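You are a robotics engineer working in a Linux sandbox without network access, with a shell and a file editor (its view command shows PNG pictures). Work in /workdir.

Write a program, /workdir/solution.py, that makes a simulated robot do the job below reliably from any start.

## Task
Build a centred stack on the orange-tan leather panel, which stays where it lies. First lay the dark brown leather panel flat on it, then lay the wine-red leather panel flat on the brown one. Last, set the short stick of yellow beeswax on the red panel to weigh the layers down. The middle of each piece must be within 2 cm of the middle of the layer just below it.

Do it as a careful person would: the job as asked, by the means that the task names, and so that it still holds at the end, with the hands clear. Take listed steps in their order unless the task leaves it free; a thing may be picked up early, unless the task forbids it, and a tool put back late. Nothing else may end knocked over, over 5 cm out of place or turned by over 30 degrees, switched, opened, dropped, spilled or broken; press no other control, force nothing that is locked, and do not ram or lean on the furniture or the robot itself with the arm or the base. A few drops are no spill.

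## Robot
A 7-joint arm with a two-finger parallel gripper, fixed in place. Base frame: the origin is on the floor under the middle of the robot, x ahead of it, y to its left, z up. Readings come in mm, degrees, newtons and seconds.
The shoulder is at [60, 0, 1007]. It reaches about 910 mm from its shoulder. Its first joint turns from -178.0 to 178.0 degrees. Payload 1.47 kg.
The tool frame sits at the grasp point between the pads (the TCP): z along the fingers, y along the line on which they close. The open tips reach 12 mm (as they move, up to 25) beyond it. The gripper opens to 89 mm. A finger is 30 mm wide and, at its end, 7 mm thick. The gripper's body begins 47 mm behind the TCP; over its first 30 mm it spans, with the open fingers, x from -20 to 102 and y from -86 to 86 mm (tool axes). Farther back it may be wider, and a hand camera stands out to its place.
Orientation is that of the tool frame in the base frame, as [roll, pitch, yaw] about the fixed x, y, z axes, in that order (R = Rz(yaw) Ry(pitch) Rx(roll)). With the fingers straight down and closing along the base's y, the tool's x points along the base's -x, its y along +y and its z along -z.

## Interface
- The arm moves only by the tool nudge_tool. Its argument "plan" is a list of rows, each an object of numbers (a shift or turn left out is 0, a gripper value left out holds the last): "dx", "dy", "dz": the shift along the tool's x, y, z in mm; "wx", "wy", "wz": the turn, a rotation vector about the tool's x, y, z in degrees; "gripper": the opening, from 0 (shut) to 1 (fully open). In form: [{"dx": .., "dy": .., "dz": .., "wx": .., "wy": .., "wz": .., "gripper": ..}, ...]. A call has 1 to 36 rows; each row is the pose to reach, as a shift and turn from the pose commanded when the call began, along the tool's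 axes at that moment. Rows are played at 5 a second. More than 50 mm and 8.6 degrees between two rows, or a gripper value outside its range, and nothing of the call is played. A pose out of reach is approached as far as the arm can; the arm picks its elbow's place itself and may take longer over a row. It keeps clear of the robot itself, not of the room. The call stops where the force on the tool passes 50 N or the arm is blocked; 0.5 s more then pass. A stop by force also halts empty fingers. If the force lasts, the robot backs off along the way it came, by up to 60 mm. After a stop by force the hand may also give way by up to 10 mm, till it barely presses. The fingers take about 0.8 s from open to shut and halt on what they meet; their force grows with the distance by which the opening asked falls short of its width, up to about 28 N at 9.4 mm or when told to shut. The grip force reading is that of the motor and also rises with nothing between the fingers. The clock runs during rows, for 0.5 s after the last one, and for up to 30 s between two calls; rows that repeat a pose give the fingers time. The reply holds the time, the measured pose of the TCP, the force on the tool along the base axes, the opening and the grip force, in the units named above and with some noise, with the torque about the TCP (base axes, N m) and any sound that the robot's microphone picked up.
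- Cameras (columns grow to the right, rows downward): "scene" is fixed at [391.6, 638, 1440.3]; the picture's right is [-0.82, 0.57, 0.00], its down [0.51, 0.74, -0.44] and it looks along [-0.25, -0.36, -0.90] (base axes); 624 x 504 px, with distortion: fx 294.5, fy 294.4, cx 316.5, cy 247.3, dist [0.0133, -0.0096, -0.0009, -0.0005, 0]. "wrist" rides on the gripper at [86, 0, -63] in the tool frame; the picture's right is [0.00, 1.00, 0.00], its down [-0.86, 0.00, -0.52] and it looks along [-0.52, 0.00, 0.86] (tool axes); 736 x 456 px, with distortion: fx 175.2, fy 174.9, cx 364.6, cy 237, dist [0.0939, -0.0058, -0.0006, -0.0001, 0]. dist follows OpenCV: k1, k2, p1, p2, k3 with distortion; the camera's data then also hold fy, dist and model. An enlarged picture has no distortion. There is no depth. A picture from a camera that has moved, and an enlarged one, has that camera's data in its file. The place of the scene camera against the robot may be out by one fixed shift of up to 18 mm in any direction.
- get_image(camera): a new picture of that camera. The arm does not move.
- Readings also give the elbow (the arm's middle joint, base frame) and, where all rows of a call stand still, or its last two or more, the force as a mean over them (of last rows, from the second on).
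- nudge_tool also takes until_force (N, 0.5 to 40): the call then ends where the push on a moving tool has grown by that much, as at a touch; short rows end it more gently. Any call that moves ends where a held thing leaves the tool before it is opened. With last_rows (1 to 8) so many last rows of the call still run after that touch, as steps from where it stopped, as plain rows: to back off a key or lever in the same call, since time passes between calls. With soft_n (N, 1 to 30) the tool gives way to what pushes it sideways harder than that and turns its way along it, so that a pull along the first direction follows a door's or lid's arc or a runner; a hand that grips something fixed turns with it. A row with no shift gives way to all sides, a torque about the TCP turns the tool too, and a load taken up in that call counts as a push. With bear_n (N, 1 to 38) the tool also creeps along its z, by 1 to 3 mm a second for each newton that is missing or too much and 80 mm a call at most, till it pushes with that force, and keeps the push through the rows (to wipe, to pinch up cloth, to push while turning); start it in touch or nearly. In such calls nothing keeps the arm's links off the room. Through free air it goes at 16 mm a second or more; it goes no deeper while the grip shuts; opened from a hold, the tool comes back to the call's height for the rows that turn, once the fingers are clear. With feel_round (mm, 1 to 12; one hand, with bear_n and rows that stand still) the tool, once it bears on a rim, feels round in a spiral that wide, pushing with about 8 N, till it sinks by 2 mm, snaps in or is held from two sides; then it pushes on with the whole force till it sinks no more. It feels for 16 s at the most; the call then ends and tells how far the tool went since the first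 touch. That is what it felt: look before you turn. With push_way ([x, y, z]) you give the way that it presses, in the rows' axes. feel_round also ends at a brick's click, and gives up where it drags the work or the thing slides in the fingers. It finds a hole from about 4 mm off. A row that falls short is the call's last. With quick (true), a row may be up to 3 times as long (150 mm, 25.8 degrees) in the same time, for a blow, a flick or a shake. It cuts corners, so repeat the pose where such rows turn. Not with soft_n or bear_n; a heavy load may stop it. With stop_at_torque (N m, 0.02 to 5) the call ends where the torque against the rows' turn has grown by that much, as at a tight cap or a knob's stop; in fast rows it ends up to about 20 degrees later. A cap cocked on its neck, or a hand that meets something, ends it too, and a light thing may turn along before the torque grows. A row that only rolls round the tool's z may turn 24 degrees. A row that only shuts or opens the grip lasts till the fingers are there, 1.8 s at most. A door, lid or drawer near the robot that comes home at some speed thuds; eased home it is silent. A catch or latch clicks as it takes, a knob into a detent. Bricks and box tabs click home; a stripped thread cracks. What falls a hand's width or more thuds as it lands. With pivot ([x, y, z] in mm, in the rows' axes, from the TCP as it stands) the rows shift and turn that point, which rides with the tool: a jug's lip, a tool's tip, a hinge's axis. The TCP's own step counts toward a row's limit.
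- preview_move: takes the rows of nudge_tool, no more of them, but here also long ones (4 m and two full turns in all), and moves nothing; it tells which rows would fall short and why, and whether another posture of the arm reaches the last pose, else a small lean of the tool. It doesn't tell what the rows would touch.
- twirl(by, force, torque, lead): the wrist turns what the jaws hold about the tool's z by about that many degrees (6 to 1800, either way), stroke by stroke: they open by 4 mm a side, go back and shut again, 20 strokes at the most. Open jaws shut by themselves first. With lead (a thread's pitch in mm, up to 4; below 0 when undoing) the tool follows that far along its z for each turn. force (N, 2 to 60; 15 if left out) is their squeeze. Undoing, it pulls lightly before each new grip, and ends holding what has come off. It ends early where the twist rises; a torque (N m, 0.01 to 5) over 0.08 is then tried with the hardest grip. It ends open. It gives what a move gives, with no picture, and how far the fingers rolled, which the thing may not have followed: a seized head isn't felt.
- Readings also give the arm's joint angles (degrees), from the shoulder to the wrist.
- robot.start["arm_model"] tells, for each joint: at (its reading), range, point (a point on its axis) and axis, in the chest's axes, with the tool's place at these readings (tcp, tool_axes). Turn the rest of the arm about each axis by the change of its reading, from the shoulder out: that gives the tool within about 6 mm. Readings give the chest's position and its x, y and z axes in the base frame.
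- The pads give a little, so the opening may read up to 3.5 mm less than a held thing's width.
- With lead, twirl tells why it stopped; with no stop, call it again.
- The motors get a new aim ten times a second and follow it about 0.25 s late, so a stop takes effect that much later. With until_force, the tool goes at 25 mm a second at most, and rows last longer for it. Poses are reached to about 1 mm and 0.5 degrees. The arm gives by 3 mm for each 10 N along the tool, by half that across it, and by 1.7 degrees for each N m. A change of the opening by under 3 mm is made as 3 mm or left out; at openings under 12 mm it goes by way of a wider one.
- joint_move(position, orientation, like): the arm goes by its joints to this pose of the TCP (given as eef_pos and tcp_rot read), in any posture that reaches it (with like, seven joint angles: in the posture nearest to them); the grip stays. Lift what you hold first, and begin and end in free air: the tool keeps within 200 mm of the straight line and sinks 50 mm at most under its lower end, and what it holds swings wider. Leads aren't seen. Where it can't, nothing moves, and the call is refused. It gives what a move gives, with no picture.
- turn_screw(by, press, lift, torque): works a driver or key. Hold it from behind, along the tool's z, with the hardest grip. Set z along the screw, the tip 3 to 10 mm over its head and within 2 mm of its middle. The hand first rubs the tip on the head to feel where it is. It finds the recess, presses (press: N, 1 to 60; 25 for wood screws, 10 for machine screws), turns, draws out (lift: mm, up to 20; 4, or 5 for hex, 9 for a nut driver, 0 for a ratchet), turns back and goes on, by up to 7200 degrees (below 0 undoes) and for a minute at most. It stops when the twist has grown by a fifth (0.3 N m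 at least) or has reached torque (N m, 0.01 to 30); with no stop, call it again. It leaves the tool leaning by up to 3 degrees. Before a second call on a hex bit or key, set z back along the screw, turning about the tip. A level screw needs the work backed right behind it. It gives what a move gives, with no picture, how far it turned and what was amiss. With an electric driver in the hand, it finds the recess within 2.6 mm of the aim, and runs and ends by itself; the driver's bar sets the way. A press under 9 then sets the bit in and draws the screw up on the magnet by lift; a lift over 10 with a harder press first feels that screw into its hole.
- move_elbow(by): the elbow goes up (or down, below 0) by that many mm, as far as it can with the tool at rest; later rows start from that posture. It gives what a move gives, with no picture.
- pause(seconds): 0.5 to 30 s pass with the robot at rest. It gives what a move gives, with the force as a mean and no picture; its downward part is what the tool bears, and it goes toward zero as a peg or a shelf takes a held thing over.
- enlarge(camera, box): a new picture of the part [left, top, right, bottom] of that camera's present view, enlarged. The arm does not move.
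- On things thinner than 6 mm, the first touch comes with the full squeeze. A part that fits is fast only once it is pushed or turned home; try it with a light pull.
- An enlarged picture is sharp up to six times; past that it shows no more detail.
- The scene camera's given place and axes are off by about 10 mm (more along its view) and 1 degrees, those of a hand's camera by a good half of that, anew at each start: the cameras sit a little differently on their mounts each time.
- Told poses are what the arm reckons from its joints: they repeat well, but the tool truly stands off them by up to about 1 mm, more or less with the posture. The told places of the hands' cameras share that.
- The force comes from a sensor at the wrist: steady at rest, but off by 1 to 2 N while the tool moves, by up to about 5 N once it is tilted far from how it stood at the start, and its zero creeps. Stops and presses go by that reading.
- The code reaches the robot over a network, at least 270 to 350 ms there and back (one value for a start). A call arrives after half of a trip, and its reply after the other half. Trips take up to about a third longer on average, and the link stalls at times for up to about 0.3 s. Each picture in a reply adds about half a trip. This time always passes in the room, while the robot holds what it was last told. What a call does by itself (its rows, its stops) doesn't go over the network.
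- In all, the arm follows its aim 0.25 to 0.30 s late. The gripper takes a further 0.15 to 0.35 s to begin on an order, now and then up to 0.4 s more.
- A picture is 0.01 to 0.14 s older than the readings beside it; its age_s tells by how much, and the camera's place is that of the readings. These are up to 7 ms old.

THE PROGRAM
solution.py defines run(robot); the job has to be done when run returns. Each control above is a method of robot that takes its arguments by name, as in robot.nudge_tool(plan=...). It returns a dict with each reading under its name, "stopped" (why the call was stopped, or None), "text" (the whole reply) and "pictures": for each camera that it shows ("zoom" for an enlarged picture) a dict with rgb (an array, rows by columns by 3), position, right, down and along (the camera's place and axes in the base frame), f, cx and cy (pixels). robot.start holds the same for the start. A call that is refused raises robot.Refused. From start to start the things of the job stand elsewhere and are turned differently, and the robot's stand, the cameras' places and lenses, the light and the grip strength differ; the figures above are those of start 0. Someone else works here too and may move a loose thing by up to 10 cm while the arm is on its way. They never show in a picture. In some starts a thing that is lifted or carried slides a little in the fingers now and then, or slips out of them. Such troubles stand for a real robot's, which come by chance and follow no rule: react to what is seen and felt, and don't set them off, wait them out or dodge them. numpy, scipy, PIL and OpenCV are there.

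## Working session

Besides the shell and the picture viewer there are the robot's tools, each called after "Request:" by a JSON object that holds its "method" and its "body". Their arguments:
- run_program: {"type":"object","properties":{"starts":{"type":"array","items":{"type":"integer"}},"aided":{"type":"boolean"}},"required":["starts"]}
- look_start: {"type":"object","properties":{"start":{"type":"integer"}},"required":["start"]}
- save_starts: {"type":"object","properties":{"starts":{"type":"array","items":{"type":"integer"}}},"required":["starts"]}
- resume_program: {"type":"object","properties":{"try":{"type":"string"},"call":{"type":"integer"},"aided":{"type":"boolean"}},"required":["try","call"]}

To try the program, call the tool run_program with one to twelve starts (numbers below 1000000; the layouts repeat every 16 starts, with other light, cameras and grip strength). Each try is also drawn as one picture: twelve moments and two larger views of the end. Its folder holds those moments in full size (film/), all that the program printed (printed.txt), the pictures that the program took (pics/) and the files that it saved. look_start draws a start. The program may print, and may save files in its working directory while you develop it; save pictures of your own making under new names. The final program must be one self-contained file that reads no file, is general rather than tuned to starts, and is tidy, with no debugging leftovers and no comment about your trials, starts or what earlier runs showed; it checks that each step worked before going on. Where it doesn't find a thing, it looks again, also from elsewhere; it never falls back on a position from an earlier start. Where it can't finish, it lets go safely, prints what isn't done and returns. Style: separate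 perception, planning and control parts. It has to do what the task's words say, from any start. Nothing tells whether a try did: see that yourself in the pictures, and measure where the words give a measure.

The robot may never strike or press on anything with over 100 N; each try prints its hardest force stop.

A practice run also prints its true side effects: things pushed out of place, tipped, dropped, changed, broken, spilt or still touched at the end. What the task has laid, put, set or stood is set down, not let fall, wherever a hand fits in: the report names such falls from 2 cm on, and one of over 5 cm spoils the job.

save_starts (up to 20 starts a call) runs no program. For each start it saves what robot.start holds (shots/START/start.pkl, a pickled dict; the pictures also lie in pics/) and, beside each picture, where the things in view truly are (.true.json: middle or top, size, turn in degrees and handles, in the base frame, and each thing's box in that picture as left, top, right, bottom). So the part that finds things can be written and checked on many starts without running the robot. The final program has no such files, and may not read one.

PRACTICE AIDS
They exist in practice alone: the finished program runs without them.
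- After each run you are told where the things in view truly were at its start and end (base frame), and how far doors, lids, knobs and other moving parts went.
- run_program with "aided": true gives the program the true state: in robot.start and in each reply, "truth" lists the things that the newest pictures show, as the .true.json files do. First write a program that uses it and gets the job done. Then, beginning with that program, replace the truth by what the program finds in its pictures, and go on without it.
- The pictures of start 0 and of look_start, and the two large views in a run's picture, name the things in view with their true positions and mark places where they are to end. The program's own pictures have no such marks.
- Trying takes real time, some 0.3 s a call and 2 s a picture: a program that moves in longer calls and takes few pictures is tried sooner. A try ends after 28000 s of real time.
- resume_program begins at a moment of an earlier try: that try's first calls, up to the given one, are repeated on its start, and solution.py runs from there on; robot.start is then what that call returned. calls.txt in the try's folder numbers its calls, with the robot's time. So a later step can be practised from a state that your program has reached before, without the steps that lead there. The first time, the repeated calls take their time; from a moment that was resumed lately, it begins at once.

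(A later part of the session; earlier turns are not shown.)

Request:
{"method": "run_program", "body": {"starts": [3016,3017,3018,3019,3020,3021,3022,3023]}}

```text
start 3016: the program ran to its end; ended at 146 s after 72 calls; force stops 0; side effects: none; picture: runs/037_start3016/film.png
truly, at the start (base frame, mm): stiff leather panel middle [201.0, 632.0, 761.0], turned -139.0 degrees; stiff leather panel middle [77.0, 565.0, 761.0], turned -96.0 degrees; stiff leather panel middle [427.0, 450.0, 761.0], turned -130.0 degrees; beeswax block middle [168.0, 413.0, 770.0], turned 3.0 degrees; felt dauber middle [148.0, 326.0, 787.0], turned -135.0 degrees; nail brush middle [240.0, 234.0, 777.0], turned -45.0 degrees; stiff leather panel middle [346.0, 411.0, 761.0], turned -137.0 degrees; empty bobbin middle [378.0, 259.0, 766.0], turned -55.0 degrees; empty bobbin middle [413.0, 294.0, 766.0], turned -95.0 degrees; empty bobbin middle [448.0, 330.0, 766.0], turned -135.0 degrees; zip tape middle [447.0, 522.0, 762.0], turned to 0.0 degrees (shut 0.0, open 100.0); two-way coil zip middle [408.0, 568.0, 764.0], turned -135.0 degrees; zip tape middle [485.0, 478.0, 762.0], turned to -0.0 degrees (shut 0.0, open 100.0); job card middle [471.0, 211.0, 761.0], turned -131.0 degrees; zip tape middle [373.0, 615.0, 762.0], turned to -0.0 degrees (shut 0.0, open 100.0); zip tape middle [452.0, 560.0, 761.0], turned to 0.0 degrees (shut 0.0, open 100.0)
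truly, at the end (base frame, mm): stiff leather panel middle [76.0, 566.0, 764.0], turned -95.0 degrees; stiff leather panel middle [75.0, 566.0, 767.0], turned -96.0 degrees; beeswax block middle [75.0, 568.0, 779.0], turned -6.0 degrees; felt dauber middle [148.0, 326.0, 787.0], turned -135.0 degrees; zip tape middle [295.0, 707.0, 762.0], turned to 0.0 degrees (shut 0.0, open 100.0); zip slider middle [298.0, 705.0, 762.0], slid to 0.0 (shut 0.0, open 312.0); zip pull middle [305.0, 697.0, 765.0], turned to -0.0 degrees (shut 0.0, open 165.0); zip tape middle [336.0, 662.0, 761.0], turned to 0.0 degrees (shut 0.0, open 100.0); zip tape middle [301.0, 746.0, 764.0], turned to 0.0 degrees (shut 0.0, open 100.0); zip tape middle [373.0, 615.0, 762.0], turned to -0.0 degrees (shut 0.0, open 100.0); zip tape middle [349.0, 697.0, 763.0], turned to -0.1 degrees (shut 0.0, open 100.0); zip pull middle [303.0, 777.0, 765.0], turned to -0.0 degrees (shut 0.0, open 165.0); zip slider middle [311.0, 769.0, 762.0], slid to 0.0 (shut 0.0, open 364.0); stiff leather panel middle [346.0, 411.0, 761.0], turned -137.0 degrees; zip tape middle [322.0, 760.0, 763.0], turned to -0.0 degrees (shut 0.0, open 100.0); zip tape middle [361.0, 714.0, 762.0], turned to 0.0 degrees (shut 0.0, open 100.0)
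truly, parts that move: zip tape turns from 0 (shut) to 100 (open) degrees: 0 at the start, 0 to 0.2 on the way, 0.2 at the end; zip tape turns from 0 (shut) to 100 (open) degrees: -0 at the start, -0 to -0 on the way, -0 at the end; zip tape turns from 0 (shut) to 100 (open) degrees: -0 at the start, -0 to -0 on the way, -0 at the end; zip tape turns from 0 (shut) to 100 (open) degrees: 0 at the start, 0 to 0 on the way, 0 at the end; zip tape turns from 0 (shut) to 100 (open) degrees: 0 at the start, 0 to 0 on the way, 0 at the end; zip pull turns from 0 (shut) to 165 (open) degrees: -0 at the start, -0 to -0 on the way, -0 at the end; zip slider slides from 0 (shut) to 312 (open) mm: -0 at the start, -0 to -0 on the way, 0 at the end; zip tape turns from 0 (shut) to 100 (open) degrees: 0 at the start, 0 to 0 on the way, 0 at the end
The brown panel lies 1 mm off the middle of the orange panel.
The red panel lies 1 mm off the middle of the brown panel.
The beeswax lies 1 mm off the middle of the red panel.

start 3017: the program ran to its end; ended at 239 s after 123 calls; force stops 0; side effects: none; picture: runs/037_start3017/film.png
truly, at the start (base frame, mm): stiff leather panel middle [-16.0, 610.0, 761.0], turned -139.0 degrees; stiff leather panel middle [425.0, 576.0, 761.0], turned -133.0 degrees; stiff leather panel middle [230.0, 675.0, 761.0], turned -130.0 degrees; beeswax block middle [118.0, 753.0, 770.0], turned 169.0 degrees; felt dauber middle [139.0, 476.0, 787.0], turned -135.0 degrees; nail brush middle [231.0, 384.0, 777.0], turned -45.0 degrees
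truly, at the end (base frame, mm): stiff leather panel middle [425.0, 577.0, 764.0], turned 48.0 degrees; stiff leather panel middle [425.0, 576.0, 761.0], turned -133.0 degrees; stiff leather panel middle [423.0, 579.0, 767.0], turned -132.0 degrees; beeswax block middle [424.0, 582.0, 779.0], turned 137.0 degrees; zip tape middle [485.0, 619.0, 762.0], turned to -0.0 degrees (shut 0.0, open 100.0); zip tape middle [447.0, 664.0, 762.0], turned to 0.0 degrees (shut 0.0, open 100.0); gold-toothed zip middle [491.0, 658.0, 762.0], turned -135.0 degrees; stiff leather panel middle [337.0, 561.0, 761.0], turned -137.0 degrees; zip tape middle [526.0, 570.0, 763.0], turned to -0.0 degrees (shut 0.0, open 100.0); lower zip slider middle [528.0, 569.0, 762.0], slid to -0.0 (shut 0.0, open 344.0); empty bobbin middle [440.0, 479.0, 766.0], turned -135.0 degrees; lower zip pull middle [533.0, 563.0, 765.0], turned to -0.0 degrees (shut 0.0, open 165.0); zip tape middle [537.0, 608.0, 762.0], turned to 0.0 degrees (shut 0.0, open 100.0); zip tape middle [452.0, 701.0, 761.0], turned to 0.0 degrees (shut 0.0, open 100.0); zip slider middle [446.0, 704.0, 762.0], slid to 0.0 (shut 0.0, open 103.0); zip pull middle [441.0, 710.0, 765.0], turned to -0.0 degrees (shut 0.0, open 165.0)
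truly, parts that move: zip tape turns from 0 (shut) to 100 (open) degrees: 0 at the start, 0 to 0 on the way, 0 at the end; zip pull turns from 0 (shut) to 165 (open) degrees: -0 at the start, -0 to -0 on the way, -0 at the end; zip tape turns from 0 (shut) to 100 (open) degrees: -0 at the start, -0 to -0 on the way, -0 at the end; zip slider slides from 0 (shut) to 312 (open) mm: -0 at the start, -0 to -0 on the way, -0 at the end; zip tape turns from 0 (shut) to 100 (open) degrees: 0 at the start, 0 to 0 on the way, 0 at the end; zip tape turns from 0 (shut) to 100 (open) degrees: -0 at the start, -0 to -0 on the way, -0 at the end; zip tape turns from 0 (shut) to 100 (open) degrees: 0 at the start, 0 to 0 on the way, 0 at the end; zip pull turns from 0 (shut) to 165 (open) degrees: -0 at the start, -0 to -0 on the way, -0 at the end
The brown panel lies 2 mm off the middle of the orange panel.
The red panel lies 1 mm off the middle of the brown panel.
The beeswax lies 2 mm off the middle of the red panel.

start 3018: the program ran to its end; ended at 218 s after 114 calls; force stops 0; side effects: none; picture: runs/037_start3018/film.png
truly, at the start (base frame, mm): stiff leather panel middle [277.0, 608.0, 761.0], turned -139.0 degrees; stiff leather panel middle [171.0, 669.0, 761.0], turned -35.0 degrees; stiff leather panel middle [267.0, 471.0, 761.0], turned -130.0 degrees; beeswax block middle [66.0, 619.0, 770.0], turned 95.0 degrees
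truly, at the end (base frame, mm): stiff leather panel middle [173.0, 669.0, 767.0], turned 145.0 degrees; beeswax block middle [173.0, 671.0, 779.0], turned 55.0 degrees; zip pull middle [341.0, 803.0, 765.0], turned to -0.0 degrees (shut 0.0, open 165.0); zip tape middle [330.0, 813.0, 762.0], turned to 0.0 degrees (shut 0.0, open 100.0); zip slider middle [333.0, 811.0, 762.0], slid to -0.0 (shut 0.0, open 312.0); zip tape middle [371.0, 768.0, 761.0], turned to 0.0 degrees (shut 0.0, open 100.0); zip tape middle [408.0, 721.0, 762.0], turned to -0.0 degrees (shut 0.0, open 100.0); zip tape middle [337.0, 852.0, 764.0], turned to 0.0 degrees (shut 0.0, open 100.0); zip tape middle [384.0, 803.0, 763.0], turned to -0.0 degrees (shut 0.0, open 100.0); felt dauber middle [204.0, 412.0, 787.0], turned -135.0 degrees; zip slider middle [346.0, 875.0, 762.0], slid to -0.0 (shut 0.0, open 364.0); zip tape middle [357.0, 866.0, 763.0], turned to -0.0 degrees (shut 0.0, open 100.0); zip pull middle [339.0, 883.0, 765.0], turned to -0.0 degrees (shut 0.0, open 165.0); zip tape middle [397.0, 820.0, 762.0], turned to 0.0 degrees (shut 0.0, open 100.0); two-way coil zip middle [443.0, 674.0, 764.0], turned -135.0 degrees; zip tape middle [364.0, 883.0, 761.0], turned to -0.0 degrees (shut 0.0, open 100.0)
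truly, parts that move: zip tape turns from 0 (shut) to 100 (open) degrees: 0 at the start, 0 to 0 on the way, 0 at the end; zip tape turns from 0 (shut) to 100 (open) degrees: -0 at the start, -0 to -0 on the way, -0 at the end; zip pull turns from 0 (shut) to 165 (open) degrees: -0 at the start, -0 to -0 on the way, -0 at the end; zip slider slides from 0 (shut) to 312 (open) mm: -0 at the start, -0 to -0 on the way, -0 at the end; zip tape turns from 0 (shut) to 100 (open) degrees: 0 at the start, 0 to 0 on the way, 0 at the end; zip tape turns from 0 (shut) to 100 (open) degrees: -0 at the start, -0 to -0 on the way, -0 at the end; zip tape turns from 0 (shut) to 100 (open) degrees: 0 at the start, 0 to 0 on the way, 0 at the end; zip tape turns from 0 (shut) to 100 (open) degrees: 0 at the start, 0 to 0 on the way, 0 at the end
The brown panel lies 1 mm off the middle of the orange panel.
The red panel lies 1 mm off the middle of the brown panel.
The beeswax lies 0 mm off the middle of the red panel.

start 3019: the program ran to its end; ended at 184 s after 99 calls; force stops 0; side effects: none; picture: runs/037_start3019/film.png
truly, at the start (base frame, mm): stiff leather panel middle [132.0, 593.0, 761.0], turned -139.0 degrees; stiff leather panel middle [175.0, 665.0, 761.0], turned 43.0 degrees; stiff leather panel middle [231.0, 460.0, 761.0], turned -130.0 degrees; beeswax block middle [13.0, 494.0, 770.0], turned -70.0 degrees; felt dauber middle [88.0, 456.0, 787.0], turned -135.0 degrees
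truly, at the end (base frame, mm): stiff leather panel middle [174.0, 666.0, 764.0], turned -137.0 degrees; stiff leather panel middle [175.0, 665.0, 761.0], turned 43.0 degrees; stiff leather panel middle [174.0, 667.0, 767.0], turned -137.0 degrees; beeswax block middle [172.0, 669.0, 779.0], turned -48.0 degrees; stiff leather panel middle [286.0, 541.0, 761.0], turned -137.0 degrees; zip tape middle [331.0, 742.0, 762.0], turned to 0.0 degrees (shut 0.0, open 100.0); zip slider middle [333.0, 740.0, 762.0], slid to -0.0 (shut 0.0, open 312.0); zip pull middle [341.0, 732.0, 765.0], turned to -0.0 degrees (shut 0.0, open 165.0); zip tape middle [337.0, 781.0, 764.0], turned to 0.0 degrees (shut 0.0, open 100.0); zip tape middle [371.0, 697.0, 761.0], turned to 0.0 degrees (shut 0.0, open 100.0); felt dauber middle [88.0, 456.0, 787.0], turned -135.0 degrees; zip pull middle [339.0, 812.0, 765.0], turned to -0.0 degrees (shut 0.0, open 165.0); zip tape middle [384.0, 732.0, 763.0], turned to -0.0 degrees (shut 0.0, open 100.0); zip slider middle [346.0, 804.0, 762.0], slid to -0.0 (shut 0.0, open 364.0); zip tape middle [357.0, 795.0, 763.0], turned to -0.0 degrees (shut 0.0, open 100.0); zip tape middle [408.0, 650.0, 762.0], turned to -0.0 degrees (shut 0.0, open 100.0)
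truly, parts that move: zip tape turns from 0 (shut) to 100 (open) degrees: 0 at the start, 0 to 0 on the way, 0 at the end; zip slider slides from 0 (shut) to 312 (open) mm: -0 at the start, -0 to -0 on the way, -0 at the end; zip pull turns from 0 (shut) to 165 (open) degrees: -0 at the start, -0 to -0 on the way, -0 at the end; zip tape turns from 0 (shut) to 100 (open) degrees: 0 at the start, 0 to 0 on the way, 0 at the end; zip tape turns from 0 (shut) to 100 (open) degrees: 0 at the start, 0 to 0 on the way, 0 at the end; zip tape turns from 0 (shut) to 100 (open) degrees: -0 at the start, -0 to -0 on the way, -0 at the end; zip pull turns from 0 (shut) to 165 (open) degrees: -0 at the start, -0 to -0 on the way, -0 at the end; zip tape turns from 0 (shut) to 100 (open) degrees: -0 at the start, -0 to -0 on the way, -0 at the end
The brown panel lies 1 mm off the middle of the orange panel.
The red panel lies 1 mm off the middle of the brown panel.
The beeswax lies 1 mm off the middle of the red panel.

start 3020: the program ran to its end; ended at 170 s after 85 calls; force stops 0; side effects: none; picture: runs/037_start3020/film.png
truly, at the start (base frame, mm): stiff leather panel middle [100.0, 617.0, 761.0], turned -139.0 degrees; stiff leather panel middle [197.0, 462.0, 761.0], turned -20.0 degrees; stiff leather panel middle [281.0, 361.0, 761.0], turned -130.0 degrees; beeswax block middle [68.0, 372.0, 770.0], turned 41.0 degrees; felt dauber middle [139.0, 334.0, 787.0], turned -135.0 degrees; zip pull middle [270.0, 732.0, 765.0], turned to -0.0 degrees (shut 0.0, open 165.0); zip tape middle [260.0, 742.0, 762.0], turned to 0.0 degrees (shut 0.0, open 100.0); zip tape middle [300.0, 697.0, 761.0], turned to 0.0 degrees (shut 0.0, open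 100.0); stiff leather panel middle [337.0, 419.0, 761.0], turned -137.0 degrees; zip tape middle [337.0, 650.0, 762.0], turned to -0.0 degrees (shut 0.0, open 100.0); nail brush middle [231.0, 243.0, 777.0], turned -45.0 degrees; zip tape middle [266.0, 781.0, 764.0], turned to 0.0 degrees (shut 0.0, open 100.0); zip tape middle [313.0, 732.0, 763.0], turned to -0.0 degrees (shut 0.0, open 100.0); two-way coil zip middle [373.0, 603.0, 764.0], turned -135.0 degrees
truly, at the end (base frame, mm): stiff leather panel middle [199.0, 464.0, 764.0], turned 160.0 degrees; stiff leather panel middle [197.0, 462.0, 761.0], turned -20.0 degrees; stiff leather panel middle [200.0, 464.0, 767.0], turned 160.0 degrees; beeswax block middle [202.0, 464.0, 779.0], turned 70.0 degrees; felt dauber middle [139.0, 334.0, 787.0], turned -135.0 degrees; stiff leather panel middle [338.0, 420.0, 761.0], turned -137.0 degrees; nail brush middle [231.0, 243.0, 777.0], turned -45.0 degrees; two-way coil zip middle [373.0, 603.0, 764.0], turned -135.0 degrees; zip tape middle [412.0, 558.0, 762.0], turned to 0.0 degrees (shut 0.0, open 100.0); zip tape middle [337.0, 650.0, 762.0], turned to -0.0 degrees (shut 0.0, open 100.0); zip slider middle [410.0, 598.0, 762.0], slid to 0.0 (shut 0.0, open 103.0); zip tape middle [417.0, 595.0, 761.0], turned to 0.0 degrees (shut 0.0, open 100.0); zip tape middle [449.0, 513.0, 762.0], turned to -0.0 degrees (shut 0.0, open 100.0); zip tape middle [300.0, 697.0, 761.0], turned to 0.0 degrees (shut 0.0, open 100.0); empty bobbin middle [369.0, 267.0, 766.0], turned -55.0 degrees; empty bobbin middle [404.0, 303.0, 766.0], turned -95.0 degrees
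truly, parts that move: zip pull turns from 0 (shut) to 165 (open) degrees: -0 at the start, -0 to -0 on the way, -0 at the end; zip tape turns from 0 (shut) to 100 (open) degrees: 0 at the start, 0 to 0 on the way, 0 at the end; zip tape turns from 0 (shut) to 100 (open) degrees: 0 at the start, 0 to 0 on the way, 0 at the end; zip tape turns from 0 (shut) to 100 (open) degrees: -0 at the start, -0 to -0 on the way, -0 at the end; zip tape turns from 0 (shut) to 100 (open) degrees: 0 at the start, 0 to 0 on the way, 0 at the end; zip tape turns from 0 (shut) to 100 (open) degrees: -0 at the start, -0 to -0 on the way, -0 at the end; zip pull turns from 0 (shut) to 165 (open) degrees: -0 at the start, -0 to -0 on the way, -0 at the end; zip pull turns from 0 (shut) to 165 (open) degrees: -0 at the start, -0 to -0 on the way, -0 at the end
The brown panel lies 3 mm off the middle of the orange panel.
The red panel lies 2 mm off the middle of the brown panel.
The beeswax lies 3 mm off the middle of the red panel.

start 3021: the program ran to its end; ended at 170 s after 84 calls; force stops 0; side effects: none; picture: runs/037_start3021/film.png
truly, at the start (base frame, mm): stiff leather panel middle [435.0, 440.0, 761.0], turned 176.0 degrees; stiff leather panel middle [602.0, 412.0, 761.0], turned 90.0 degrees; stiff leather panel middle [430.0, 300.0, 761.0], turned -175.0 degrees; beeswax block middle [335.0, 470.0, 770.0], turned -100.0 degrees; felt dauber middle [335.0, 360.0, 787.0], turned 180.0 degrees; nail brush middle [335.0, 230.0, 777.0], turned -90.0 degrees; empty bobbin middle [450.0, 150.0, 766.0], turned -100.0 degrees; stiff leather panel middle [535.0, 280.0, 761.0], turned 178.0 degrees
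truly, at the end (base frame, mm): stiff leather panel middle [602.0, 413.0, 764.0], turned 89.0 degrees; stiff leather panel middle [601.0, 412.0, 767.0], turned 90.0 degrees; beeswax block middle [602.0, 412.0, 779.0], turned 179.0 degrees; zip pull middle [709.0, 376.0, 765.0], turned to -0.0 degrees (shut 0.0, open 165.0); zip tape middle [709.0, 391.0, 762.0], turned to 0.0 degrees (shut 0.0, open 100.0); zip slider middle [709.0, 388.0, 762.0], slid to -0.0 (shut 0.0, open 312.0); zip tape middle [706.0, 330.0, 761.0], turned to 0.0 degrees (shut 0.0, open 100.0); zip tape middle [741.0, 414.0, 764.0], turned to 0.0 degrees (shut 0.0, open 100.0); stiff leather panel middle [535.0, 280.0, 761.0], turned 178.0 degrees; zip tape middle [739.0, 346.0, 763.0], turned to -0.0 degrees (shut 0.0, open 100.0); zip tape middle [765.0, 409.0, 763.0], turned to -0.0 degrees (shut 0.0, open 100.0); zip tape middle [761.0, 349.0, 762.0], turned to 0.0 degrees (shut 0.0, open 100.0); zip tape middle [699.0, 271.0, 762.0], turned to -0.0 degrees (shut 0.0, open 100.0); zip tape middle [782.0, 417.0, 761.0], turned to -0.0 degrees (shut 0.0, open 100.0); zip pull middle [783.0, 452.0, 765.0], turned to -0.0 degrees (shut 0.0, open 165.0); zip tape middle [778.0, 360.0, 761.0], turned to 0.1 degrees (shut 0.0, open 100.0)
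truly, parts that move: zip tape turns from 0 (shut) to 100 (open) degrees: 0 at the start, 0 to 0 on the way, 0 at the end; zip pull turns from 0 (shut) to 165 (open) degrees: -0 at the start, -0 to -0 on the way, -0 at the end; zip tape turns from 0 (shut) to 100 (open) degrees: 0 at the start, 0 to 0 on the way, 0 at the end; zip tape turns from 0 (shut) to 100 (open) degrees: 0 at the start, 0 to 0 on the way, 0 at the end; zip tape turns from 0 (shut) to 100 (open) degrees: -0 at the start, -0 to -0 on the way, -0 at the end; zip tape turns from 0 (shut) to 100 (open) degrees: -0 at the start, -0 to -0 on the way, -0 at the end; zip tape turns from 0 (shut) to 100 (open) degrees: -0 at the start, -0 to -0 on the way, -0 at the end; zip tape turns from 0 (shut) to 100 (open) degrees: 0 at the start, 0 to 0 on the way, 0 at the end
The brown panel lies 0 mm off the middle of the orange panel.
The red panel lies 1 mm off the middle of the brown panel.
The beeswax lies 2 mm off the middle of the red panel.

start 3022: the program ran to its end; ended at 156 s after 73 calls; force stops 0; side effects: none; picture: runs/037_start3022/film.png
truly, at the start (base frame, mm): stiff leather panel middle [525.0, 379.0, 761.0], turned 176.0 degrees; stiff leather panel middle [633.0, 387.0, 761.0], turned -26.0 degrees; stiff leather panel middle [484.0, 219.0, 761.0], turned -175.0 degrees; beeswax block middle [357.0, 379.0, 770.0], turned 145.0 degrees; ink pad middle [415.0, -97.0, 768.0], turned 180.0 degrees; job card middle [532.0, 4.0, 761.0], turned -176.0 degrees; empty bobbin middle [500.0, 103.0, 766.0], turned -100.0 degrees; rubber stamp middle [580.0, -117.0, 799.0], turned -100.0 degrees; nail brush middle [385.0, 183.0, 777.0], turned -90.0 degrees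; empty bobbin middle [550.0, 103.0, 766.0], turned -140.0 degrees; empty bobbin middle [600.0, 103.0, 766.0], turned 180.0 degrees; felt dauber middle [385.0, 313.0, 787.0], turned 180.0 degrees; stiff leather panel middle [585.0, 233.0, 761.0], turned 178.0 degrees; zip tape middle [725.0, -20.0, 763.0], turned to -0.0 degrees (shut 0.0, open 100.0)
truly, at the end (base frame, mm): stiff leather panel middle [632.0, 387.0, 764.0], turned 154.0 degrees; stiff leather panel middle [633.0, 387.0, 761.0], turned -26.0 degrees; stiff leather panel middle [632.0, 387.0, 767.0], turned 154.0 degrees; beeswax block middle [633.0, 388.0, 779.0], turned -116.0 degrees; zip tape middle [759.0, 341.0, 762.0], turned to 0.0 degrees (shut 0.0, open 100.0); zip slider middle [759.0, 338.0, 762.0], slid to -0.0 (shut 0.0, open 312.0); zip pull middle [759.0, 326.0, 765.0], turned to -0.0 degrees (shut 0.0, open 165.0); zip tape middle [791.0, 364.0, 764.0], turned to 0.0 degrees (shut 0.0, open 100.0); zip tape middle [756.0, 280.0, 761.0], turned to 0.0 degrees (shut 0.0, open 100.0); stiff leather panel middle [585.0, 233.0, 761.0], turned 178.0 degrees; zip pull middle [814.0, 384.0, 765.0], turned to -0.0 degrees (shut 0.0, open 165.0); zip slider middle [813.0, 374.0, 762.0], slid to -0.0 (shut 0.0, open 364.0); zip tape middle [815.0, 359.0, 763.0], turned to -0.0 degrees (shut 0.0, open 100.0); zip tape middle [789.0, 296.0, 763.0], turned to -0.0 degrees (shut 0.0, open 100.0); zip pull middle [833.0, 402.0, 765.0], turned to -0.0 degrees (shut 0.0, open 165.0); zip slider middle [833.0, 387.0, 762.0], slid to 0.0 (shut 0.0, open 403.0)
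truly, parts that move: zip tape turns from 0 (shut) to 100 (open) degrees: -0 at the start, -0 to -0 on the way, -0 at the end; zip tape turns from 0 (shut) to 100 (open) degrees: 0 at the start, 0 to 0 on the way, 0 at the end; zip tape turns from 0 (shut) to 100 (open) degrees: 0 at the start, 0 to 0 on the way, 0 at the end; zip tape turns from 0 (shut) to 100 (open) degrees: -0 at the start, -0 to -0 on the way, -0 at the end; zip tape turns from 0 (shut) to 100 (open) degrees: -0 at the start, -0 to -0 on the way, -0 at the end; zip tape turns from 0 (shut) to 100 (open) degrees: 0 at the start, 0 to 0 on the way, 0 at the end; zip pull turns from 0 (shut) to 165 (open) degrees: -0 at the start, -0 to -0 on the way, -0 at the end; zip slider slides from 0 (shut) to 312 (open) mm: -0 at the start, -0 to -0 on the way, -0 at the end
The brown panel lies 0 mm off the middle of the orange panel.
The red panel lies 0 mm off the middle of the brown panel.
The beeswax lies 2 mm off the middle of the red panel.

start 3023: the program ran to its end; ended at 169 s after 87 calls; force stops 0; side effects: none; picture: runs/037_start3023/film.png
truly, at the start (base frame, mm): stiff leather panel middle [165.0, 664.0, 761.0], turned -139.0 degrees; stiff leather panel middle [206.0, 735.0, 761.0], turned -141.0 degrees; stiff leather panel middle [184.0, 379.0, 761.0], turned -130.0 degrees; beeswax block middle [3.0, 518.0, 770.0], turned 15.0 degrees; ink pad middle [460.0, 248.0, 768.0], turned -135.0 degrees; job card middle [471.0, 402.0, 761.0], turned -131.0 degrees; rubber stamp middle [591.0, 351.0, 799.0], turned -55.0 degrees; empty bobbin middle [379.0, 450.0, 766.0], turned -55.0 degrees; empty bobbin middle [414.0, 485.0, 766.0], turned -95.0 degrees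; zip tape middle [526.0, 499.0, 763.0], turned to -0.0 degrees (shut 0.0, open 100.0); lower zip slider middle [528.0, 499.0, 762.0], slid to -0.0 (shut 0.0, open 344.0); empty bobbin middle [450.0, 521.0, 766.0], turned -135.0 degrees; nail brush middle [241.0, 425.0, 777.0], turned -45.0 degrees; zip tape middle [485.0, 548.0, 762.0], turned to -0.0 degrees (shut 0.0, open 100.0); zip tape middle [537.0, 538.0, 762.0], turned to 0.0 degrees (shut 0.0, open 100.0); lower zip pull middle [601.0, 532.0, 765.0], turned to -0.0 degrees (shut 0.0, open 165.0)
truly, at the end (base frame, mm): stiff leather panel middle [204.0, 738.0, 764.0], turned -142.0 degrees; stiff leather panel middle [203.0, 736.0, 761.0], turned -143.0 degrees; stiff leather panel middle [205.0, 737.0, 767.0], turned -142.0 degrees; beeswax block middle [206.0, 739.0, 779.0], turned 109.0 degrees; zip tape middle [295.0, 778.0, 762.0], turned to 0.0 degrees (shut 0.0, open 100.0); zip slider middle [298.0, 776.0, 762.0], slid to -0.0 (shut 0.0, open 312.0); zip pull middle [305.0, 768.0, 765.0], turned to -0.0 degrees (shut 0.0, open 165.0); zip tape middle [301.0, 817.0, 764.0], turned to 0.0 degrees (shut 0.0, open 100.0); zip tape middle [336.0, 733.0, 761.0], turned to 0.0 degrees (shut 0.0, open 100.0); zip pull middle [303.0, 848.0, 765.0], turned to -0.0 degrees (shut 0.0, open 165.0); zip slider middle [311.0, 839.0, 762.0], slid to -0.0 (shut 0.0, open 364.0); zip tape middle [322.0, 831.0, 763.0], turned to -0.0 degrees (shut 0.0, open 100.0); zip tape middle [349.0, 767.0, 763.0], turned to -0.0 degrees (shut 0.0, open 100.0); zip pull middle [305.0, 873.0, 765.0], turned to -0.0 degrees (shut 0.0, open 165.0); zip slider middle [315.0, 862.0, 762.0], slid to 0.0 (shut 0.0, open 403.0);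 zip tape middle [361.0, 785.0, 762.0], turned to 0.0 degrees (shut 0.0, open 100.0)
truly, parts that move: zip tape turns from 0 (shut) to 100 (open) degrees: -0 at the start, -0 to -0 on the way, -0 at the end; lower zip slider slides from 0 (shut) to 344 (open) mm: -0 at the start, -0 to -0 on the way, -0 at the end; zip tape turns from 0 (shut) to 100 (open) degrees: -0 at the start, -0 to -0 on the way, -0 at the end; zip tape turns from 0 (shut) to 100 (open) degrees: 0 at the start, 0 to 0 on the way, 0 at the end; lower zip pull turns from 0 (shut) to 165 (open) degrees: -0 at the start, -0 to -0 on the way, -0 at the end; zip pull turns from 0 (shut) to 165 (open) degrees: -0 at the start, -0 to -0 on the way, -0 at the end; zip tape turns from 0 (shut) to 100 (open) degrees: 0 at the start, 0 to 0 on the way, 0 at the end; zip tape turns from 0 (shut) to 100 (open) degrees: 0 at the start, 0 to 0 on the way, 0 at the end
The brown panel lies 3 mm off the middle of the orange panel.
The red panel lies 0 mm off the middle of the brown panel.
The beeswax lies 1 mm off the middle of the red panel.
```

```bash
cd /workdir && md5sum solution.py dev/final_v3.py && python3 -m py_compile solution.py && echo compiled && grep -nE "open\(|truth|pickle|imwrite|\.save\(" solution.py | head; ls -d runs/036_* runs/037_*; for d in runs/036_* runs/037_*; do echo "== $d: $(wc -l < $d/calls.txt) calls"; cat $d/printed.txt | head -5; done
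```

```text
8c54523214ecfa7ac9d918820985454b  solution.py
8c54523214ecfa7ac9d918820985454b  dev/final_v3.py
compiled
runs/036_start3008
runs/036_start3009
runs/036_start3010
runs/036_start3011
runs/036_start3012
runs/036_start3013
runs/036_start3014
runs/036_start3015
runs/037_start3016
runs/037_start3017
runs/037_start3018
runs/037_start3019
runs/037_start3020
runs/037_start3021
runs/037_start3022
runs/037_start3023
== runs/036_start3008: 82 calls
The brown panel lies 5 mm off the middle of the orange panel.
The red panel lies 8 mm off the middle of the brown panel.
The beeswax lies 2 mm off the middle of the red panel.
== runs/036_start3009: 88 calls
The brown panel lies 1 mm off the middle of the orange panel.
The red panel lies 1 mm off the middle of the brown panel.
The beeswax lies 2 mm off the middle of the red panel.
== runs/036_start3010: 104 calls
The brown panel lies 1 mm off the middle of the orange panel.
The red panel lies 1 mm off the middle of the brown panel.
The beeswax lies 1 mm off the middle of the red panel.
== runs/036_start3011: 67 calls
The brown panel lies 1 mm off the middle of the orange panel.
The red panel lies 6 mm off the middle of the brown panel.
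The beeswax lies 1 mm off the middle of the red panel.
== runs/036_start3012: 73 calls
The brown panel lies 1 mm off the middle of the orange panel.
The red panel lies 1 mm off the middle of the brown panel.
The beeswax lies 1 mm off the middle of the red panel.
== runs/036_start3013: 80 calls
The brown panel lies 0 mm off the middle of the orange panel.
The red panel lies 1 mm off the middle of the brown panel.
The beeswax lies 1 mm off the middle of the red panel.
== runs/036_start3014: 72 calls
The brown panel lies 0 mm off the middle of the orange panel.
The red panel lies 1 mm off the middle of the brown panel.
The beeswax lies 2 mm off the middle of the red panel.
== runs/036_start3015: 75 calls
The brown panel lies 0 mm off the middle of the orange panel.
The red panel lies 1 mm off the middle of the brown panel.
The beeswax lies 3 mm off the middle of the red panel.
== runs/037_start3016: 72 calls
The brown panel lies 1 mm off the middle of the orange panel.
The red panel lies 1 mm off the middle of the brown panel.
The beeswax lies 1 mm off the middle of the red panel.
== runs/037_start3017: 123 calls
The brown panel lies 2 mm off the middle of the orange panel.
The red panel lies 1 mm off the middle of the brown panel.
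The beeswax lies 2 mm off the middle of the red panel.
== runs/037_start3018: 114 calls
The brown panel lies 1 mm off the middle of the orange panel.
The red panel lies 1 mm off the middle of the brown panel.
The beeswax lies 0 mm off the middle of the red panel.
== runs/037_start3019: 98 calls
The brown panel lies 1 mm off the middle of the orange panel.
The red panel lies 1 mm off the middle of the brown panel.
The beeswax lies 1 mm off the middle of the red panel.
== runs/037_start3020: 85 calls
The brown panel lies 3 mm off the middle of the orange panel.
The red panel lies 2 mm off the middle of the brown panel.
The beeswax lies 3 mm off the middle of the red panel.
== runs/037_start3021: 84 calls
The brown panel lies 0 mm off the middle of the orange panel.
The red panel lies 1 mm off the middle of the brown panel.
The beeswax lies 2 mm off the middle of the red panel.
== runs/037_start3022: 73 calls
The brown panel lies 0 mm off the middle of the orange panel.
The red panel lies 0 mm off the middle of the brown panel.
The beeswax lies 2 mm off the middle of the red panel.
== runs/037_start3023: 87 calls
The brown panel lies 3 mm off the middle of the orange panel.
The red panel lies 0 mm off the middle of the brown panel.
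The beeswax lies 1 mm off the middle of the red panel.
```

```bash
cd /workdir && ls runs/037_start3018 runs/037_start3018/film | head -40; echo; cut -c1-220 runs/037_start3018/calls.txt | head -130
```

```text
runs/037_start3018:
calls.txt
film
film.png
pics
printed.txt
solution.py

runs/037_start3018/film:
00_0s.png
01_18s.png
02_39s.png
03_65s.png
04_78s.png
05_97s.png
06_109s.png
07_129s.png
08_144s.png
09_169s.png
10_189s.png
11_218s.png

1 4.9 s joint_move
2 5.2 s get_image
3 8.6 s joint_move
4 9.0 s get_image
5 11.3 s joint_move
6 11.7 s get_image
7 14.8 s joint_move
8 15.1 s get_image
9 18.2 s joint_move
10 18.5 s get_image
11 20.4 s joint_move
12 20.7 s get_image
13 33.5 s joint_move
14 35.3 s nudge_tool
15 38.5 s nudge_tool
16 38.9 s get_image
17 42.1 s nudge_tool
18 43.4 s nudge_tool
19 45.3 s nudge_tool
20 57.5 s joint_move
21 59.3 s nudge_tool
22 59.6 s get_image
23 61.5 s nudge_tool
24 64.5 s nudge_tool
25 64.9 s get_image
26 67.7 s nudge_tool
27 69.1 s nudge_tool
28 70.9 s nudge_tool
29 72.4 s preview_move
30 75.8 s nudge_tool
31 77.5 s nudge_tool
32 77.9 s get_image
33 80.6 s nudge_tool
34 82.0 s nudge_tool
35 83.7 s nudge_tool
36 86.1 s nudge_tool
37 86.4 s get_image
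38 90.3 s joint_move
39 91.6 s nudge_tool
40 91.9 s get_image
41 93.4 s nudge_tool
42 97.3 s nudge_tool
43 97.6 s get_image
44 100.3 s nudge_tool
45 101.6 s nudge_tool
46 103.7 s nudge_tool
47 104.8 s preview_move
48 107.2 s nudge_tool
49 108.8 s nudge_tool
50 109.2 s get_image
51 111.5 s joint_move
52 113.3 s nudge_tool
53 113.6 s get_image
54 115.2 s nudge_tool
55 118.2 s nudge_tool
56 118.5 s get_image
57 121.3 s nudge_tool
58 122.8 s nudge_tool
59 125.0 s nudge_tool
60 126.0 s preview_move
61 128.9 s nudge_tool
62 130.6 s nudge_tool
63 130.9 s get_image
64 133.2 s joint_move
65 135.0 s nudge_tool
66 135.3 s get_image
67 137.1 s nudge_tool
68 140.1 s nudge_tool
69 140.5 s get_image
70 143.1 s nudge_tool
71 144.5 s nudge_tool
72 147.4 s nudge_tool
73 148.2 s preview_move
74 150.9 s nudge_tool
75 152.5 s nudge_tool
76 152.8 s get_image
77 155.6 s nudge_tool
78 156.9 s nudge_tool
79 158.6 s nudge_tool
80 160.2 s nudge_tool
81 160.6 s get_image
82 164.8 s joint_move
83 166.6 s nudge_tool
84 166.9 s get_image
85 169.2 s nudge_tool
86 171.9 s joint_move
87 173.3 s nudge_tool
88 173.7 s get_image
89 175.4 s nudge_tool
90 178.1 s nudge_tool
91 178.4 s get_image
92 180.6 s nudge_tool
93 184.3 s nudge_tool
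94 185.0 s preview_move
95 187.2 s nudge_tool
96 188.6 s nudge_tool
97 188.9 s get_image
98 191.3 s joint_move
99 192.7 s nudge_tool
100 193.0 s get_image
101 194.8 s nudge_tool
102 197.4 s nudge_tool
103 197.8 s get_image
104 200.0 s nudge_tool
105 203.7 s nudge_tool
106 204.4 s preview_move
107 207.1 s nudge_tool
108 208.9 s nudge_tool
109 209.3 s get_image
110 212.0 s nudge_tool
111 213.5 s nudge_tool
112 215.2 s nudge_tool
113 217.6 s nudge_tool
114 217.9 s get_image
```

View /workdir/runs/037_start3018/film.png

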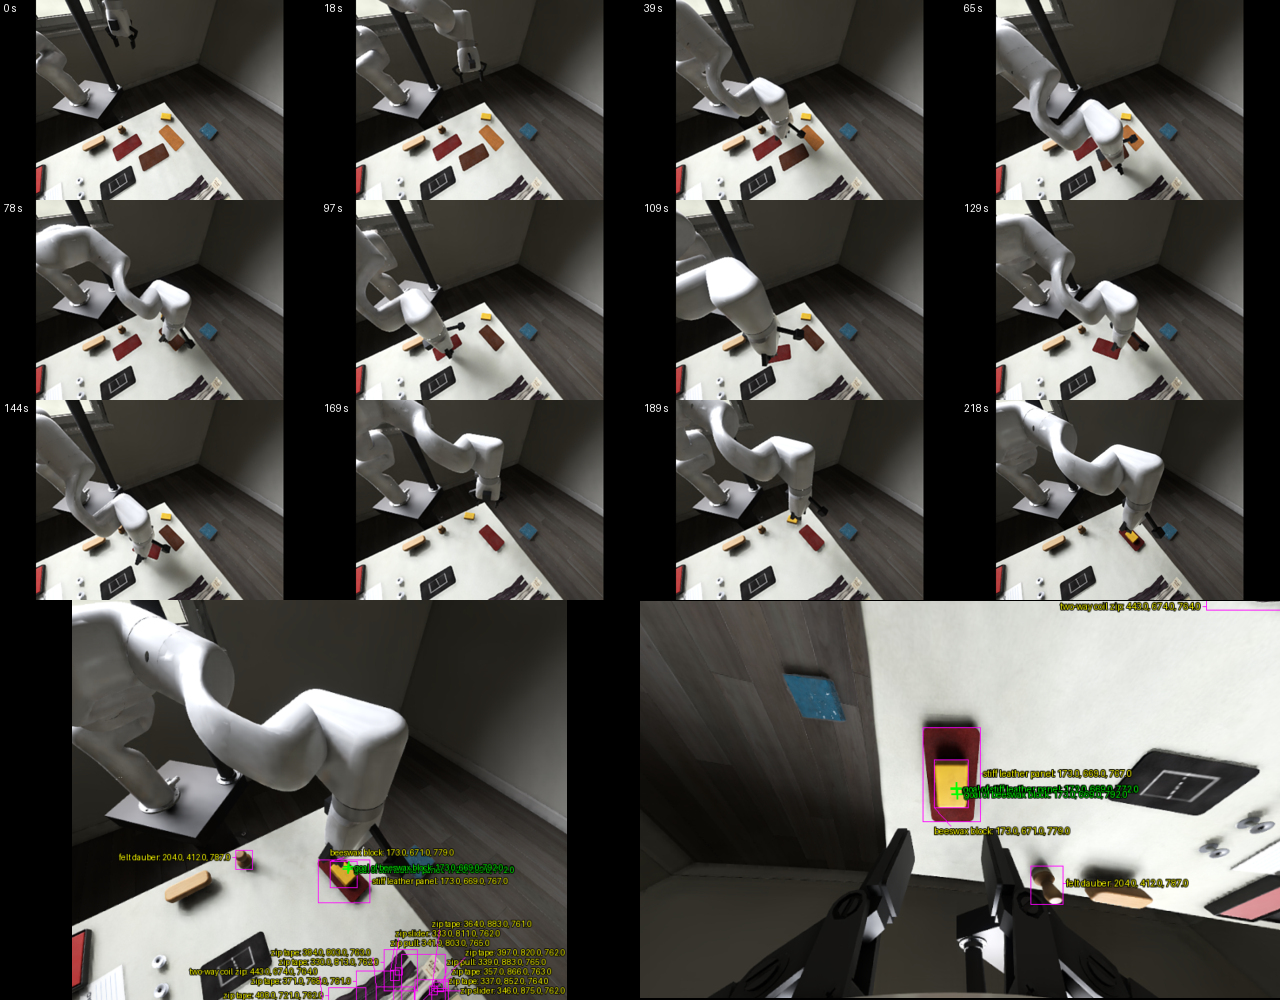

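```bash
cd /workdir && for d in runs/036_* runs/037_*; do echo "$d previews(picks): $(grep -c preview_move $d/calls.txt)"; done; ls runs/037_start3018/pics | head -70; grep -n "preview_move" solution.py; grep -n "^def \|^class \|    def " solution.py | sed -n 1,140p
```

```text
runs/036_start3008 previews(picks): 3
runs/036_start3009 previews(picks): 3
runs/036_start3010 previews(picks): 5
runs/036_start3011 previews(picks): 3
runs/036_start3012 previews(picks): 3
runs/036_start3013 previews(picks): 3
runs/036_start3014 previews(picks): 3
runs/036_start3015 previews(picks): 3
runs/037_start3016 previews(picks): 3
runs/037_start3017 previews(picks): 7
runs/037_start3018 previews(picks): 6
runs/037_start3019 previews(picks): 5
runs/037_start3020 previews(picks): 4
runs/037_start3021 previews(picks): 4
runs/037_start3022 previews(picks): 3
runs/037_start3023 previews(picks): 4
000_scene.json
000_scene.png
000_wrist.json
000_wrist.png
002_wrist.json
002_wrist.png
005_wrist.json
005_wrist.png
008_wrist.json
008_wrist.png
010_wrist.json
010_wrist.png
013_wrist.json
013_wrist.png
015_wrist.json
015_wrist.png
021_wrist.json
021_wrist.png
029_wrist.json
029_wrist.png
033_wrist.json
033_wrist.png
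042_wrist.json
042_wrist.png
048_wrist.json
048_wrist.png
052_wrist.json
052_wrist.png
056_wrist.json
056_wrist.png
064_wrist.json
064_wrist.png
068_wrist.json
068_wrist.png
072_wrist.json
072_wrist.png
081_wrist.json
081_wrist.png
084_wrist.json
084_wrist.png
088_wrist.json
088_wrist.png
097_wrist.json
097_wrist.png
102_wrist.json
102_wrist.png
106_wrist.json
106_wrist.png
111_wrist.json
111_wrist.png
114_wrist.json
114_wrist.png
122_wrist.json
122_wrist.png
125_wrist.json
125_wrist.png
128_wrist.json
128_wrist.png
135_wrist.json
135_wrist.png
141_wrist.json
141_wrist.png
968:        return not self.robot.preview_move(plan=plan).get("would fall short")
27:class Kind:
38:    def flat(self):
49:def wrap(angle, period=360.0):
53:def heading(yaw):
57:def gap(a, b):
63:class Piece:
69:    def points(self, along, across, up=0.0):
73:    def corners(self, margin=0.0):
77:    def grid(self, step, margin=0.0, up=0.0):
83:    def outside_by(self, points):
89:    def at_height(self, z):
93:    def top(self):
97:def tip_reach(opening):
103:class Pose:
111:    def axes(self):
118:    def tips(self, opening):
123:    def shifted(self, shift):
127:    def with_tips_at(point, yaw, lean, opening, bank=0.0):
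131:    def from_axes(position, axes):
138:def hand_parts(opening):
153:def ramp(values, at, width):
157:def cloth_colour(rgb):
167:class View:
170:    def __init__(self, picture, hand=None, opening=None, mount=np.zeros(6)):
182:    def camera(self, mount):
187:    def set_mount(self, mount):
193:    def project(self, points):
204:    def sample(self, points, *images):
209:    def silhouette(self, bodies):
219:    def sight(self, in_front):
223:    def hue_match(self, kind):
226:    def evidence(self, kind):
238:    def unevenness(self):
243:    def bare(self):
250:    def wooden(self):
256:def level_grid(centre, radius, step, z):
264:class Sighting:
274:    def score(self):
278:    def pinned(self):
283:    def strong(self):
287:def edge_errors(piece, points, sides):
295:def best_outline(view, kind, evidence, near, z):
318:def measure_edges(view, piece, tint, sight, depth):
342:def fit_edges(piece, points, sides):
344:    def posed(x):
347:    def errors(x):
353:def shares(view, piece, evidence):
359:def find(view, kind, z, around, radius, in_front=(), expected=None):
368:    def fitted(piece):
390:def is_missing(view, piece, in_front=()):
399:def spill(view, piece, evidence):
405:def calibrate(sightings):
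416:    def errors(x):
435:def most_seen(sightings):
437:    def support(sighting):
443:class Clutter:
448:    def __init__(self, views, pieces, centre, table):
471:    def table_top(bare):
481:    def carve(views, woods, grid, footing):
500:    def cells(self, points):
505:    def well_on_table(self, points):
508:    def height(self, points, margin=0.0):
515:    def is_outdated(self, view, pieces, around):
526:class Scene:
529:    def __init__(self):
535:    def others(self, kind):
538:    def laid_after(self, kind):
542:    def lying_on(self, kind):
547:    def lying_under(self, kind):
550:    def settled(self, piece):
557:    def note(self, piece):
560:    def lay(self, piece):
564:    def in_front_of(self, kind, held=None):
568:    def track(self, view, kind, held=None, radius=200.0):
573:    def has_moved(self, view, kind, held=None, by=6.0):
580:    def height(self, points, margin, without, low_clutter=True):
599:class Reach:
602:    def __init__(self, start):
611:    def azimuth(self, point):
614:    def twist(self, pose):
618:    def stretch(self, pose):
623:    def strain(self, pose):
630:    def brought_in(self, pose, spare=0.0):
639:    def viewpoint(self, tips, twist, lean):
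647:    def views_round(self, centre):
654:    def way_round(self, start, end):
662:    def line(self, start, end, step=40.0, start_twist=None):
674:class Grip:
685:    def pose(self, piece, opening):
691:    def shut(self):
695:    def piece_at(self, pose, kind):
702:def hand_points(opening):
713:def hand_at(pose, opening):
717:def crowding(scene, points, kind, weights=((0, 8.0), (2, 3.0), (4, 1.0), (8, 0.4))):
726:def collides(scene, points, kind):
731:def grips_for(kind, ahead, lean):
745:def stepped(grip, piece, layers):
756:def best_setting(scene, reach, grip, start, goal):
775:def best_grip(scene, reach, piece, goal, failed=()):
801:def ways_between(reach, start, end):
813:def carry_route(scene, reach, grip, kind, start, end, lowest):
815:    def level(pose):
818:    def clearing_height(pose, margin):
838:def ramped(heights, slope):
844:def sighting_stops(scene, reach, grip, kind, setting):
846:    def risk(stop):
856:def free_place(scene, reach, piece, sliding=False):
861:    def covered(points, margin):
880:def sliding_pose(scene, reach, piece):
890:def touch_pose(scene, reach, centre):
908:class Stuck(Exception):
912:class Arm:
916:    def __init__(self, robot):
921:    def read(self, reply):
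929:    def tips(self):
932:    def holds(self, span):
935:    def look(self, mount):
938:    def row(self, pose, opening=None, long_way=False):
948:    def line_to(self, pose, step=40.0):
953:    def follow(self, poses, opening=None, **options):
962:    def is_at(self, pose):
965:    def can_follow(self, poses):
970:    def move(self, pose, opening=None, step=40.0, **options):
973:    def rise_to(self, z, opening=None):
982:    def swing(self, pose):
986:    def turn_joints_to(self, pose):
997:    def set_opening(self, opening):
1000:    def lower_gently(self, pose):
1005:    def touch_down(self, pose):
1016:    def pinch(self, span):
1032:class Job:
1038:    def __init__(self, robot):
1049:    def build(self):
1060:    def unbuilt(self):
1071:    def next_move(self):
1084:    def look(self):
1087:    def go_high(self, pose):
1091:    def look_from(self, pose):
1095:    def look_round(self, centre):
1098:    def spot(self, views, kind):
```

```bash
cd /workdir && cat > /tmp/sheet.py <<'E'
import glob, re
from PIL import Image, ImageDraw
runs=['036_start3010','037_start3017','037_start3018','037_start3019','037_start3020','037_start3021','037_start3023']
W,H=276,200
sheet=Image.new('RGB',(W*7,H*len(runs)))
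for r,run in enumerate(runs):
    calls=[l.split()[-1] for l in open(f'runs/{run}/calls.txt')]
    pics=sorted(p for p in glob.glob(f'runs/{run}/pics/*_wrist.png'))[1:]
    n=0; want=False; c=0
    assert len(pics)==calls.count('get_image'),(run,len(pics),calls.count('get_image'))
    for i,name in enumerate(calls):
        if name=='preview_move': want=True
        if name=='get_image':
            if want:
                im=Image.open(pics[n]).convert('RGB').crop((150,110,580,422)).resize((W,H))
                ImageDraw.Draw(im).text((3,3),f'{run[-4:]} call {i+1}',fill=(0,255,0))
                sheet.paste(im,(W*c,H*r)); c+=1; want=False
            n+=1
sheet.save('/tmp/after_carry.png')
E
python3 /tmp/sheet.py
```

```text
(no output)
```

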